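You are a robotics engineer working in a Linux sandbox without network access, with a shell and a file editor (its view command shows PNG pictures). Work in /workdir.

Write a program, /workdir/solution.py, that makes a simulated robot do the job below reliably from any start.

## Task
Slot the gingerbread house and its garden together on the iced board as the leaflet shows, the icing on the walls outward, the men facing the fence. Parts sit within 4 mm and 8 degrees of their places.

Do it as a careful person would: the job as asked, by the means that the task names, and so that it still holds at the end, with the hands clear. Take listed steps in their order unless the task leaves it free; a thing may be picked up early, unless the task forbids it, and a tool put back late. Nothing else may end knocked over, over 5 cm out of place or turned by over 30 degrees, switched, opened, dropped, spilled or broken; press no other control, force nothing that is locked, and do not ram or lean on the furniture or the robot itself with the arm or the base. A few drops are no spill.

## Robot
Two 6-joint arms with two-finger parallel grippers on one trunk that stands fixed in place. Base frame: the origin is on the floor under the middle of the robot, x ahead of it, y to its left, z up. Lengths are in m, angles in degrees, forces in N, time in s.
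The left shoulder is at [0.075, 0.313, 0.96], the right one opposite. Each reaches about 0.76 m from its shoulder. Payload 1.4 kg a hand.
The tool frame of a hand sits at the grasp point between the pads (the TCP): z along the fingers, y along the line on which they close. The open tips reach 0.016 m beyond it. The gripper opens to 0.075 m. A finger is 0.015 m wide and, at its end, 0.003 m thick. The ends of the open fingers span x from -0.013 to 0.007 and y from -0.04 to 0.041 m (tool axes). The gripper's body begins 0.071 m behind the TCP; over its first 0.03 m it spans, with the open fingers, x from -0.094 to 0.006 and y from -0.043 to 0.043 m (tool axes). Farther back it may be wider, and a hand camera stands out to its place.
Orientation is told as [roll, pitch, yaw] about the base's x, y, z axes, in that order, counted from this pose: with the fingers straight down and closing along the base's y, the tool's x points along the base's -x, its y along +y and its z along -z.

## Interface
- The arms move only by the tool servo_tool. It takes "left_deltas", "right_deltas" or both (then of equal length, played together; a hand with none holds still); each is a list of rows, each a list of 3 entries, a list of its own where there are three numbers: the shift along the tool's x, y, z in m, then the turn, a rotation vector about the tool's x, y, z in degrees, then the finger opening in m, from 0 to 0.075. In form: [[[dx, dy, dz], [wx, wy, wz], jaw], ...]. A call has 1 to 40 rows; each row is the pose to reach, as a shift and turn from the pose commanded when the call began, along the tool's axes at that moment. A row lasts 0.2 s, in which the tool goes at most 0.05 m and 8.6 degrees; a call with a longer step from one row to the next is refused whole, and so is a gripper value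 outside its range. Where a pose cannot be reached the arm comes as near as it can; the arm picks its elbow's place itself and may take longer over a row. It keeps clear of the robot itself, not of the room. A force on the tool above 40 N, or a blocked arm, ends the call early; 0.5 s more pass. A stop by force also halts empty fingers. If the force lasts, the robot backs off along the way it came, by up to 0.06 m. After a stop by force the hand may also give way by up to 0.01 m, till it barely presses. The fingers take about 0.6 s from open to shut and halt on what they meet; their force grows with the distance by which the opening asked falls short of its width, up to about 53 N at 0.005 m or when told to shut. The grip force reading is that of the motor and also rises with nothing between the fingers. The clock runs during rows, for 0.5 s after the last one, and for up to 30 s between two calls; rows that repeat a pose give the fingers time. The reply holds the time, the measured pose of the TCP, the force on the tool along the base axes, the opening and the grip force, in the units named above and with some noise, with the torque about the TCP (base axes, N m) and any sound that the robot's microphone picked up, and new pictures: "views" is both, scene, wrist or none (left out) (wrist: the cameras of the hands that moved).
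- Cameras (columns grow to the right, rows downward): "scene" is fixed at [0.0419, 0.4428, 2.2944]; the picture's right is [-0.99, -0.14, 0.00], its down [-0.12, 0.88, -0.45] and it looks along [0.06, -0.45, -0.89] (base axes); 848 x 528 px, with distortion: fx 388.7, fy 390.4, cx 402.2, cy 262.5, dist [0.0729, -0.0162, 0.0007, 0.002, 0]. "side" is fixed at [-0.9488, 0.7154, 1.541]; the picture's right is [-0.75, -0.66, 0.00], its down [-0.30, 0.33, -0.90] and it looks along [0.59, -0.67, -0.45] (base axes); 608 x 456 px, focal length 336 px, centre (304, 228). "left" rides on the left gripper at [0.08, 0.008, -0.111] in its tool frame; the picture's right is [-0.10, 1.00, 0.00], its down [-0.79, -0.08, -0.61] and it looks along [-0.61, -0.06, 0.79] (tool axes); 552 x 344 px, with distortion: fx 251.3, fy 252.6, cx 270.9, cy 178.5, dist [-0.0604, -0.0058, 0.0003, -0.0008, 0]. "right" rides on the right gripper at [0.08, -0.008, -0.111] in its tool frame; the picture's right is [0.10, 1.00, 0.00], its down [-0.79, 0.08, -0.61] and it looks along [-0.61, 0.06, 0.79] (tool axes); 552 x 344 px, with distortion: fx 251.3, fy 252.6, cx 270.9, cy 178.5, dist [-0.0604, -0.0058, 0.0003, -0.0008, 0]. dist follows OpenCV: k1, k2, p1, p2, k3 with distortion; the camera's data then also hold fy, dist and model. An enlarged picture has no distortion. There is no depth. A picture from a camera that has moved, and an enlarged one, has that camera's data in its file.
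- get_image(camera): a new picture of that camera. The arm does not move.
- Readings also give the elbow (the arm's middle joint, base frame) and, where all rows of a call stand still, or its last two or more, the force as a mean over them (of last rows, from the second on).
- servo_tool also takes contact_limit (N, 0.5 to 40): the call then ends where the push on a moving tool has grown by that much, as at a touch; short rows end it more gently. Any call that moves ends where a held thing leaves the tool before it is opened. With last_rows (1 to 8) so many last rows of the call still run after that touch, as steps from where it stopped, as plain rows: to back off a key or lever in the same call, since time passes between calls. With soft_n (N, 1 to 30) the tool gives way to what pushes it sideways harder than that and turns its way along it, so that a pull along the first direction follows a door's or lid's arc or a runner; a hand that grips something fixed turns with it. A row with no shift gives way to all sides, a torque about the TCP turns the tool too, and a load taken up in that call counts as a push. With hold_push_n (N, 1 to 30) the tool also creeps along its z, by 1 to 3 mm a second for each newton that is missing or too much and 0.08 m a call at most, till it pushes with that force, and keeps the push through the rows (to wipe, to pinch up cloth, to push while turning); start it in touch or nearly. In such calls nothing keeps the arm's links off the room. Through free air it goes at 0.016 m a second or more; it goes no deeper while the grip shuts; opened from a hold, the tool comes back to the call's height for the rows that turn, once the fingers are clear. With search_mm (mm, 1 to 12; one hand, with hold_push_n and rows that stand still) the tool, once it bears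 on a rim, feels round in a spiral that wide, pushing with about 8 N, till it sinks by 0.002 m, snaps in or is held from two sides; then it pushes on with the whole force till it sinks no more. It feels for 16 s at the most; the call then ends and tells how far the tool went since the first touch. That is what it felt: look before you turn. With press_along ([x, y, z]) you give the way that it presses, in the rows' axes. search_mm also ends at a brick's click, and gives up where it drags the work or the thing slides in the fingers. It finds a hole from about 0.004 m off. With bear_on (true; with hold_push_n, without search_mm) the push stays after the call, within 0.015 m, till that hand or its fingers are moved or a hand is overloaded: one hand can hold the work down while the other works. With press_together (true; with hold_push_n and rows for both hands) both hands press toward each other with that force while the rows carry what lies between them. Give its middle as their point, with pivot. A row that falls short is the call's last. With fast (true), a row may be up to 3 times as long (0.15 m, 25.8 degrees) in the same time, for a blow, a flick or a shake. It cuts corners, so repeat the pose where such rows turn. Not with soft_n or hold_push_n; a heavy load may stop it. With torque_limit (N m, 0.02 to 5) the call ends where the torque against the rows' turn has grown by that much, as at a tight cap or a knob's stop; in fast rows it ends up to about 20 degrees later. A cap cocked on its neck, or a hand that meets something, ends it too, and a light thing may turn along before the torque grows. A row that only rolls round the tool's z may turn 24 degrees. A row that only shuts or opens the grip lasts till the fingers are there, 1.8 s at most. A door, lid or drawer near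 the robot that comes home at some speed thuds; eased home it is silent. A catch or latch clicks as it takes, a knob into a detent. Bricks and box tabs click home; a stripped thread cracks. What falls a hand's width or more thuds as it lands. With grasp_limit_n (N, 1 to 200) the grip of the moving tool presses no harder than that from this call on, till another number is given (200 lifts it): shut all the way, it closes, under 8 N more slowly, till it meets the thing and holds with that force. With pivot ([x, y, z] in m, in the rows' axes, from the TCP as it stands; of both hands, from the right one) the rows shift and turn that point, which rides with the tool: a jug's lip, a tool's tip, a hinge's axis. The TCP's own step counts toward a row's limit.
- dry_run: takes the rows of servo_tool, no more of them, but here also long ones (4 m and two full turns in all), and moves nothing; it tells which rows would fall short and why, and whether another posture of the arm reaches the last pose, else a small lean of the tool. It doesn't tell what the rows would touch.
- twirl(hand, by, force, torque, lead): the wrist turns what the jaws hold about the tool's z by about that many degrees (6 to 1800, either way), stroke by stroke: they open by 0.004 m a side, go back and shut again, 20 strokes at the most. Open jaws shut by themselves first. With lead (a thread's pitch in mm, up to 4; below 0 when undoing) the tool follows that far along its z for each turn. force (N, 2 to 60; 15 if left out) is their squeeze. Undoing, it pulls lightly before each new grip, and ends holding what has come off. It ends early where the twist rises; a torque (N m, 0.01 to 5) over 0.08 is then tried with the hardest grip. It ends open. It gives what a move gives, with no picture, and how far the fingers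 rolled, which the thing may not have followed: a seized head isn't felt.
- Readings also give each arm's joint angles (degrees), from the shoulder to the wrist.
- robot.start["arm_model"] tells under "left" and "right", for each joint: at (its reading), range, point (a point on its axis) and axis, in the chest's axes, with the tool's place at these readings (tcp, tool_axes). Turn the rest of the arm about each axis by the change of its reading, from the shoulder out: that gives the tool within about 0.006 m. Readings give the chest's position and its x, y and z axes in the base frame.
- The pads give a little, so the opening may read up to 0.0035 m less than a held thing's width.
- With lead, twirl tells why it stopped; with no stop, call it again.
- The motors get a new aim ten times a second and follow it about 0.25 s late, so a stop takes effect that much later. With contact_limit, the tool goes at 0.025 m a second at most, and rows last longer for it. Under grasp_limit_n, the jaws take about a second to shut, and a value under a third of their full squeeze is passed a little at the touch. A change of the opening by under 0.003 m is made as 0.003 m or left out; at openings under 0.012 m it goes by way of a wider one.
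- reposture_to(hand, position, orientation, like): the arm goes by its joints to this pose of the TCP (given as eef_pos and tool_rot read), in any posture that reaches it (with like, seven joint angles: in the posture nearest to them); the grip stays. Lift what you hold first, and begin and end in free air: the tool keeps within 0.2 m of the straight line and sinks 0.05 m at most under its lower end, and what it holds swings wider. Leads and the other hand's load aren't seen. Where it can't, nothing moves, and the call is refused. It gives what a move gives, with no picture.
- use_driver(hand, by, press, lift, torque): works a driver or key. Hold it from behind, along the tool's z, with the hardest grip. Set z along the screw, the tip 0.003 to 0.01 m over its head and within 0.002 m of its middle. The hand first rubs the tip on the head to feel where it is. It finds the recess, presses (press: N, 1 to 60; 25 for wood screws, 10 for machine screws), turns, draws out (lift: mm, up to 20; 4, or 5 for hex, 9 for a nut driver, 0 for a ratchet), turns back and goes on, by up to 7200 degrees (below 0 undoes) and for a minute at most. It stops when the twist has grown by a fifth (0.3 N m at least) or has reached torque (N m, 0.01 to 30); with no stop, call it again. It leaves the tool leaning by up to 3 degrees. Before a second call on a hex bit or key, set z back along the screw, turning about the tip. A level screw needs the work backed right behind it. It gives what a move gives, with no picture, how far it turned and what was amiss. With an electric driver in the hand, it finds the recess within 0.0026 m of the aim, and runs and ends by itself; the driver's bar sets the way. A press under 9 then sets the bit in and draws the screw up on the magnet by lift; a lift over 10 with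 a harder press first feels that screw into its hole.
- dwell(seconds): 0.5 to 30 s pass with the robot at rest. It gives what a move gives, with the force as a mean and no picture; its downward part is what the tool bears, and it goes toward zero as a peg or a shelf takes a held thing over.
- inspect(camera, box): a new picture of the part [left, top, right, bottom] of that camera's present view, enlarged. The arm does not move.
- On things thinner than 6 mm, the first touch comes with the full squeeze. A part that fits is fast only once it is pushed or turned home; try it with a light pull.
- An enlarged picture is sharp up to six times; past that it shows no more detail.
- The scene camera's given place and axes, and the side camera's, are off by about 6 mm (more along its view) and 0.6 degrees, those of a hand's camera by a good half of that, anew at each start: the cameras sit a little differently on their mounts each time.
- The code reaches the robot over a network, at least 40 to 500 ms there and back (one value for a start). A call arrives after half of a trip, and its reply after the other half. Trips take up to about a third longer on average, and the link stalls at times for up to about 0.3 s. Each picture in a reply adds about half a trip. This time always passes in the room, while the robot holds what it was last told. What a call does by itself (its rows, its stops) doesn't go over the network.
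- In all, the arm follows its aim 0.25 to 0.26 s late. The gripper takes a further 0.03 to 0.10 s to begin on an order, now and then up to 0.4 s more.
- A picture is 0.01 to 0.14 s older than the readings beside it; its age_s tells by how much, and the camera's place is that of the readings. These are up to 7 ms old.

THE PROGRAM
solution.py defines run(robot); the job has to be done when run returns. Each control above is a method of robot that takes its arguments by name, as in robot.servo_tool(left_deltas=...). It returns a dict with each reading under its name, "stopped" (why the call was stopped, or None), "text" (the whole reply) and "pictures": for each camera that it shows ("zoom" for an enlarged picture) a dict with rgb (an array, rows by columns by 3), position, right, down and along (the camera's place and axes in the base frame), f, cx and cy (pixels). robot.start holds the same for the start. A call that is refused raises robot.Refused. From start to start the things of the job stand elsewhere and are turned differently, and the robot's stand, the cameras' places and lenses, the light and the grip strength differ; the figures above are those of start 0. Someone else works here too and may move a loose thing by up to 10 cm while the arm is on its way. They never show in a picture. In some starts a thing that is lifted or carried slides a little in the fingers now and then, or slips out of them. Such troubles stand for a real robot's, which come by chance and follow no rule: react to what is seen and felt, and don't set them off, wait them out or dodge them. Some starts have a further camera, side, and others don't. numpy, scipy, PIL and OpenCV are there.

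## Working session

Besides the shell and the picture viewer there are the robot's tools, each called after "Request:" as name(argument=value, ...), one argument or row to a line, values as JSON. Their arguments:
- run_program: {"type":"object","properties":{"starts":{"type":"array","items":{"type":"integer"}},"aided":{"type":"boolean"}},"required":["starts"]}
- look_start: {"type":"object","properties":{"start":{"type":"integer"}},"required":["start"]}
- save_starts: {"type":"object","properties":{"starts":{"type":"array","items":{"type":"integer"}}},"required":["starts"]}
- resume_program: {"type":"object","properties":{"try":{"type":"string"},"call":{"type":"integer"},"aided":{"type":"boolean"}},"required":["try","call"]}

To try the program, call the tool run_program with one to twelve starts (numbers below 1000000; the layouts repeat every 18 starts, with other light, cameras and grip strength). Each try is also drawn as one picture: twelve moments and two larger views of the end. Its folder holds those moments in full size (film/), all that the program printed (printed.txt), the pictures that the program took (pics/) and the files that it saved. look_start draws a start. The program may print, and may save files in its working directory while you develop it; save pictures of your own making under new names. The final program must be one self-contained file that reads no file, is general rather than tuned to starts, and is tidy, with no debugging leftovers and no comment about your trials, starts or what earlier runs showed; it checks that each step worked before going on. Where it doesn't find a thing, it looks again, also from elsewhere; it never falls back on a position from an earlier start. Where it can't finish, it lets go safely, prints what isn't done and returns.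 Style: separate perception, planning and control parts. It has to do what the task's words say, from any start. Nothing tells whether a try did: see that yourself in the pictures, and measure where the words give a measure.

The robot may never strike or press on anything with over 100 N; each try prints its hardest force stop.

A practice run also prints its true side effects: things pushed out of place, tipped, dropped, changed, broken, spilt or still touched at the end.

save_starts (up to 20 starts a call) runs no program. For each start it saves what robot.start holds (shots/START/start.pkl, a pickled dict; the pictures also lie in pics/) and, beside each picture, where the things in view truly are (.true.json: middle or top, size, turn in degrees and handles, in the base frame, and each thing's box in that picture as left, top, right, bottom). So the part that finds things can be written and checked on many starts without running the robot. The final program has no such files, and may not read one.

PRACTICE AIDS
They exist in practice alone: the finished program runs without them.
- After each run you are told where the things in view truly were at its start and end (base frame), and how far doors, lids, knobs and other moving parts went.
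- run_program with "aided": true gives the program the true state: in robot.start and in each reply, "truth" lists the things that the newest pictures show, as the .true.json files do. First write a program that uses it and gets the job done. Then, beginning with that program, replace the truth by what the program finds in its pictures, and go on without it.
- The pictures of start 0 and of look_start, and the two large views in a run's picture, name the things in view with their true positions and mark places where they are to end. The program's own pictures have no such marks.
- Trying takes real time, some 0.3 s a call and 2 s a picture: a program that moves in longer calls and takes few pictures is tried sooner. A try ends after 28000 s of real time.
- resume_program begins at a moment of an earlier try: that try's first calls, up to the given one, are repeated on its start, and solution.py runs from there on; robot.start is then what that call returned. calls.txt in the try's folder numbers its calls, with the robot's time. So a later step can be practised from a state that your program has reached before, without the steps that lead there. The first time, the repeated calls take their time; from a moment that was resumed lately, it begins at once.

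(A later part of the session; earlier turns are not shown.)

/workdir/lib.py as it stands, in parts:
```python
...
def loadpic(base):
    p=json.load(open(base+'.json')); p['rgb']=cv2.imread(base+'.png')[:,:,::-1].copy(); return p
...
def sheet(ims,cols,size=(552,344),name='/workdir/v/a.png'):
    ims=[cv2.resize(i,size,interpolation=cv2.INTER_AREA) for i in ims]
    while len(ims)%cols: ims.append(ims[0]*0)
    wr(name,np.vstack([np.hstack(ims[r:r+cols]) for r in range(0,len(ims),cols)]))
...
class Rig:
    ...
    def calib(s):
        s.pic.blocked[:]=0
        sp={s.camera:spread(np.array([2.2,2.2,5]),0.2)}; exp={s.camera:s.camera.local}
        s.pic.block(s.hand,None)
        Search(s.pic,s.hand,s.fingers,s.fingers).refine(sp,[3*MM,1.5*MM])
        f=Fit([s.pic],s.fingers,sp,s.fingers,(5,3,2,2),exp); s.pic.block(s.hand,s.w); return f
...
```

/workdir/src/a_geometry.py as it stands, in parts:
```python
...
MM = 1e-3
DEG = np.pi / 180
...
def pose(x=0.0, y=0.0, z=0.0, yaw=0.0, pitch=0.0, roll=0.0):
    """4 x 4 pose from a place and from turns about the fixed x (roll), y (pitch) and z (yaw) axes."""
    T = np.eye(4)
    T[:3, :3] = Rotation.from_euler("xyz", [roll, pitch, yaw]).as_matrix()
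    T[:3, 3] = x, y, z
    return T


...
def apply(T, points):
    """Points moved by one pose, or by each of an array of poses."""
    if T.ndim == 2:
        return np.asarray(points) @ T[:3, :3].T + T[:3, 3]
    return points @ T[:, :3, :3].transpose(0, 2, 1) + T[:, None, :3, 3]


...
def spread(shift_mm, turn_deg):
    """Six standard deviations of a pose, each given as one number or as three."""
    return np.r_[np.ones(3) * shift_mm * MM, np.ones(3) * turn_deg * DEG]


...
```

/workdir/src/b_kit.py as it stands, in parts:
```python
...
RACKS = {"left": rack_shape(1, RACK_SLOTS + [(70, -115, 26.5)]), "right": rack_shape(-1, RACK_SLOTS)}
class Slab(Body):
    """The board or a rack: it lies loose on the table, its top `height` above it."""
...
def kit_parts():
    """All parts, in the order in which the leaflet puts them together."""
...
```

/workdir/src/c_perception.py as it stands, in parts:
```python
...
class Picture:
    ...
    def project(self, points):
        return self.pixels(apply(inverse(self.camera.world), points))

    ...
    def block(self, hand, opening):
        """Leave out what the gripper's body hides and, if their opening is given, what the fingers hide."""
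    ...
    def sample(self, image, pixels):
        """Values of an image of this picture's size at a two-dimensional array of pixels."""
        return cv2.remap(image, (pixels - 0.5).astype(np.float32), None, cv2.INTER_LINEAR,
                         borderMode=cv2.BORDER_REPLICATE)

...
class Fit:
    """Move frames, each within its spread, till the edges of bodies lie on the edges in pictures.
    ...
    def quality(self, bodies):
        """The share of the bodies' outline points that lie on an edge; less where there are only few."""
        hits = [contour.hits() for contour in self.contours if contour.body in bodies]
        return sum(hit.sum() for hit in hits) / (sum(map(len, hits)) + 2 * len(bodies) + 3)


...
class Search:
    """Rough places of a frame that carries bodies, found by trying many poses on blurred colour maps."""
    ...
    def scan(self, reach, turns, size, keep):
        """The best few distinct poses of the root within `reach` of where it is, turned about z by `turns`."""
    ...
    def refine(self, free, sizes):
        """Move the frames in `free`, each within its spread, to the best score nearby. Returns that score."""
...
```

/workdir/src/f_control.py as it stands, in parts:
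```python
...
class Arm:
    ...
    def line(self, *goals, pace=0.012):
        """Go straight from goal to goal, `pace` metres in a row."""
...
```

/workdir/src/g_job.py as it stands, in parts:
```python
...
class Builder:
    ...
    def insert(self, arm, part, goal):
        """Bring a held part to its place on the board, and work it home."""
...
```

View /workdir/v/a.png

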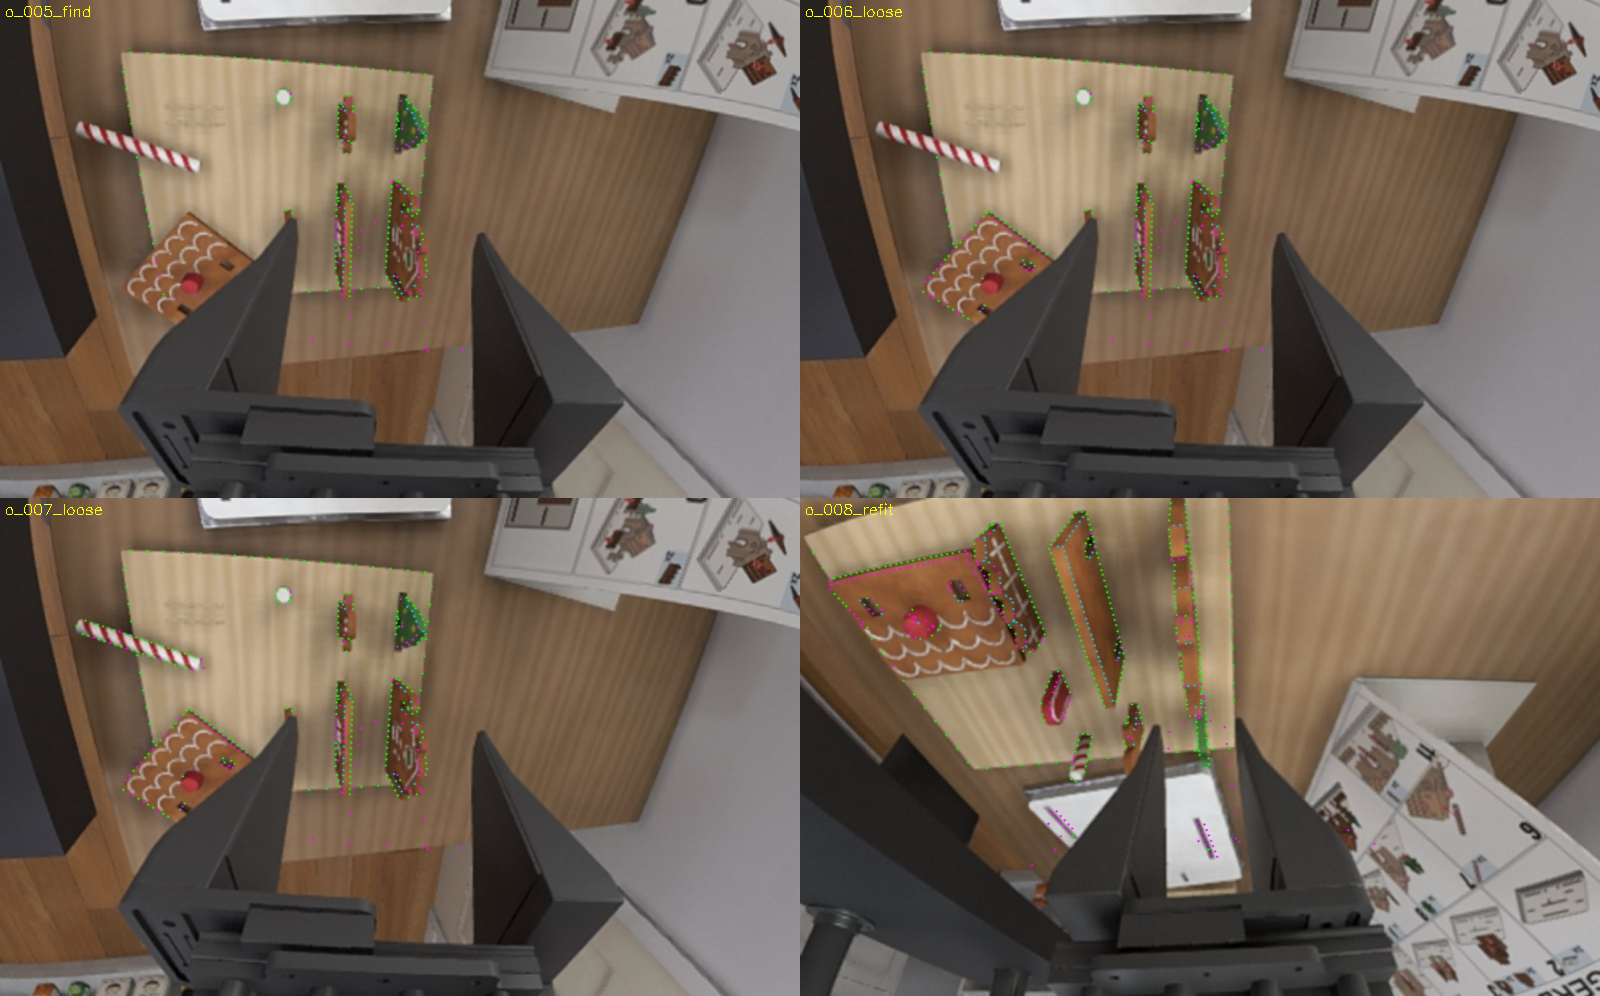

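```bash
cd /workdir; sed -n '40,80p' lib.py; ls runs/019_start32/pics | head -20 | tr '\n' ' '; cat /tmp/t.py
```

```text
class Rig:
    "offline stand-in for an arm: frames for a saved picture"
    def __init__(s,h,d,w=0.075,mount=None,err=None):
        s.reading=Body('r',None,Picture.reported_pose(d)@inverse(CAMERA_MOUNTS[h])); s.hand=Body('h',None,err,s.reading)
        s.camera=Body('c',None,CAMERA_MOUNTS[h].copy() if mount is None else mount,s.hand)
        s.fingers=[Body('f',FINGERS[k],pose(y=k*w/2),s.hand) for k in(-1,1)]; s.w=w
        s.pic=Picture(d,s.camera)
    def calib(s):
        s.pic.blocked[:]=0
        sp={s.camera:spread(np.array([2.2,2.2,5]),0.2)}; exp={s.camera:s.camera.local}
        s.pic.block(s.hand,None)
        Search(s.pic,s.hand,s.fingers,s.fingers).refine(sp,[3*MM,1.5*MM])
        f=Fit([s.pic],s.fingers,sp,s.fingers,(5,3,2,2),exp); s.pic.block(s.hand,s.w); return f
def scatter(x,y,c,xr,yr,title='',w=260,h=200):
    im=np.full((h,w,3),255,'u1'); P=lambda a,b:(int((np.clip(a,*xr)-xr[0])/(xr[1]-xr[0])*(w-6)+3),int(h-3-(np.clip(b,*yr)-yr[0])/(yr[1]-yr[0])*(h-6)))
    for g in np.arange(-5,5,.5): cv2.line(im,P(g,yr[0]),P(g,yr[1]),(0,0,0) if g==0 else (220,220,220)); cv2.line(im,P(xr[0],g),P(xr[1],g),(0,0,0) if g==0 else (220,220,220))
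    for a,b,k in zip(x,y,c): cv2.circle(im,P(a,b),3,(int(127+127*k),40,int(127-127*k)),-1)
    cv2.putText(im,title,(4,12),0,.4,(0,0,0)); return im
000_left.json 000_left.png 000_right.json 000_right.png 000_scene.json 000_scene.png 000_side.json 000_side.png 006_left.json 006_left.png 009_left.json 009_left.png 013_right.json 013_right.png 016_right.json 016_right.png 020_left.json 020_left.png 032_right.json 032_right.png import sys; sys.path.insert(0,'/workdir')
import os,pickle; os.makedirs('/tmp/w',exist_ok=True); os.chdir('/tmp/w')
exec(open('/workdir/solution.py').read())
class R:
    start=pickle.load(open('/workdir/shots/14/start.pkl','rb'))
    class Refused(Exception): pass
    def reposture_to(s,**k): print(k); raise R.Refused()
run(R())
```

```bash
cd /workdir; cat > /tmp/r.py <<'E'
import sys; sys.path.insert(0,'/workdir')
from lib import *
ims=[]
for run,n in (('019_start32','016'),('019_start14','016'),('019_start50','016')):
    r0=Rig('right',loadpic(f'runs/{run}/pics/000_right')); r0.calib()
    r=Rig('right',loadpic(f'runs/{run}/pics/{n}_right'),mount=r0.camera.local); r.pic.block(r.hand,0.075)
    rack=Slab('r',RACKS['right'],17); rack.local=pose(0.464,-0.365,0.757,-90*DEG)
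    parts=[p for p in kit_parts() if p.hand=='right' and p.home is not None]
    for p in parts: p.parent,p.local=rack,p.home
    B=[rack]+parts; best=None
    for st in Search(r.pic,rack,B,B).scan(0.06,[0,-.15,.15],15*MM,3):
        rack.local=st; r.hand.local=np.eye(4); fr={r.hand:spread(20,4)}
        Search(r.pic,rack,B,B,240).refine(fr,np.array([12,6,3])*MM); f=Fit([r.pic],B,fr,B,expected={r.hand:np.eye(4)})
        q=f.quality(B)
        if not best or q>best[0]: best=q,st,r.hand.local
    q,rack.local,r.hand.local=best; print(q)
    for z in (0.0015,0.006):
        xs=np.arange(-165,-15,.35); ys=np.arange(-300,-150,.35); X,Y=np.meshgrid(xs,ys)
        P=apply(rack.world,np.c_[X.ravel()*MM,Y.ravel()*MM,np.full(X.size,z)])
        im=r.pic.sample(r.pic.rgb,r.pic.project(P).reshape(*X.shape,2)); im=np.clip((im-60)*1.6,0,255).astype('u1')
        for g in range(-160,-15,20): cv2.line(im,(int((g+165)/.35),0),(int((g+165)/.35),8),(0,0,255)); cv2.putText(im,str(g),(int((g+165)/.35),20),0,.35,(0,0,255))
        for g in range(-300,-150,20): cv2.line(im,(0,int((g+300)/.35)),(8,int((g+300)/.35)),(0,0,255)); cv2.putText(im,str(g),(10,int((g+300)/.35)),0,.35,(0,0,255))
        ims.append(im)
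sheet(ims[0::2]+ims[1:2],4,(429,429))
E
python /tmp/r.py
```

```text
0.8153846153846154
0.84375
0.8502202643171806
```

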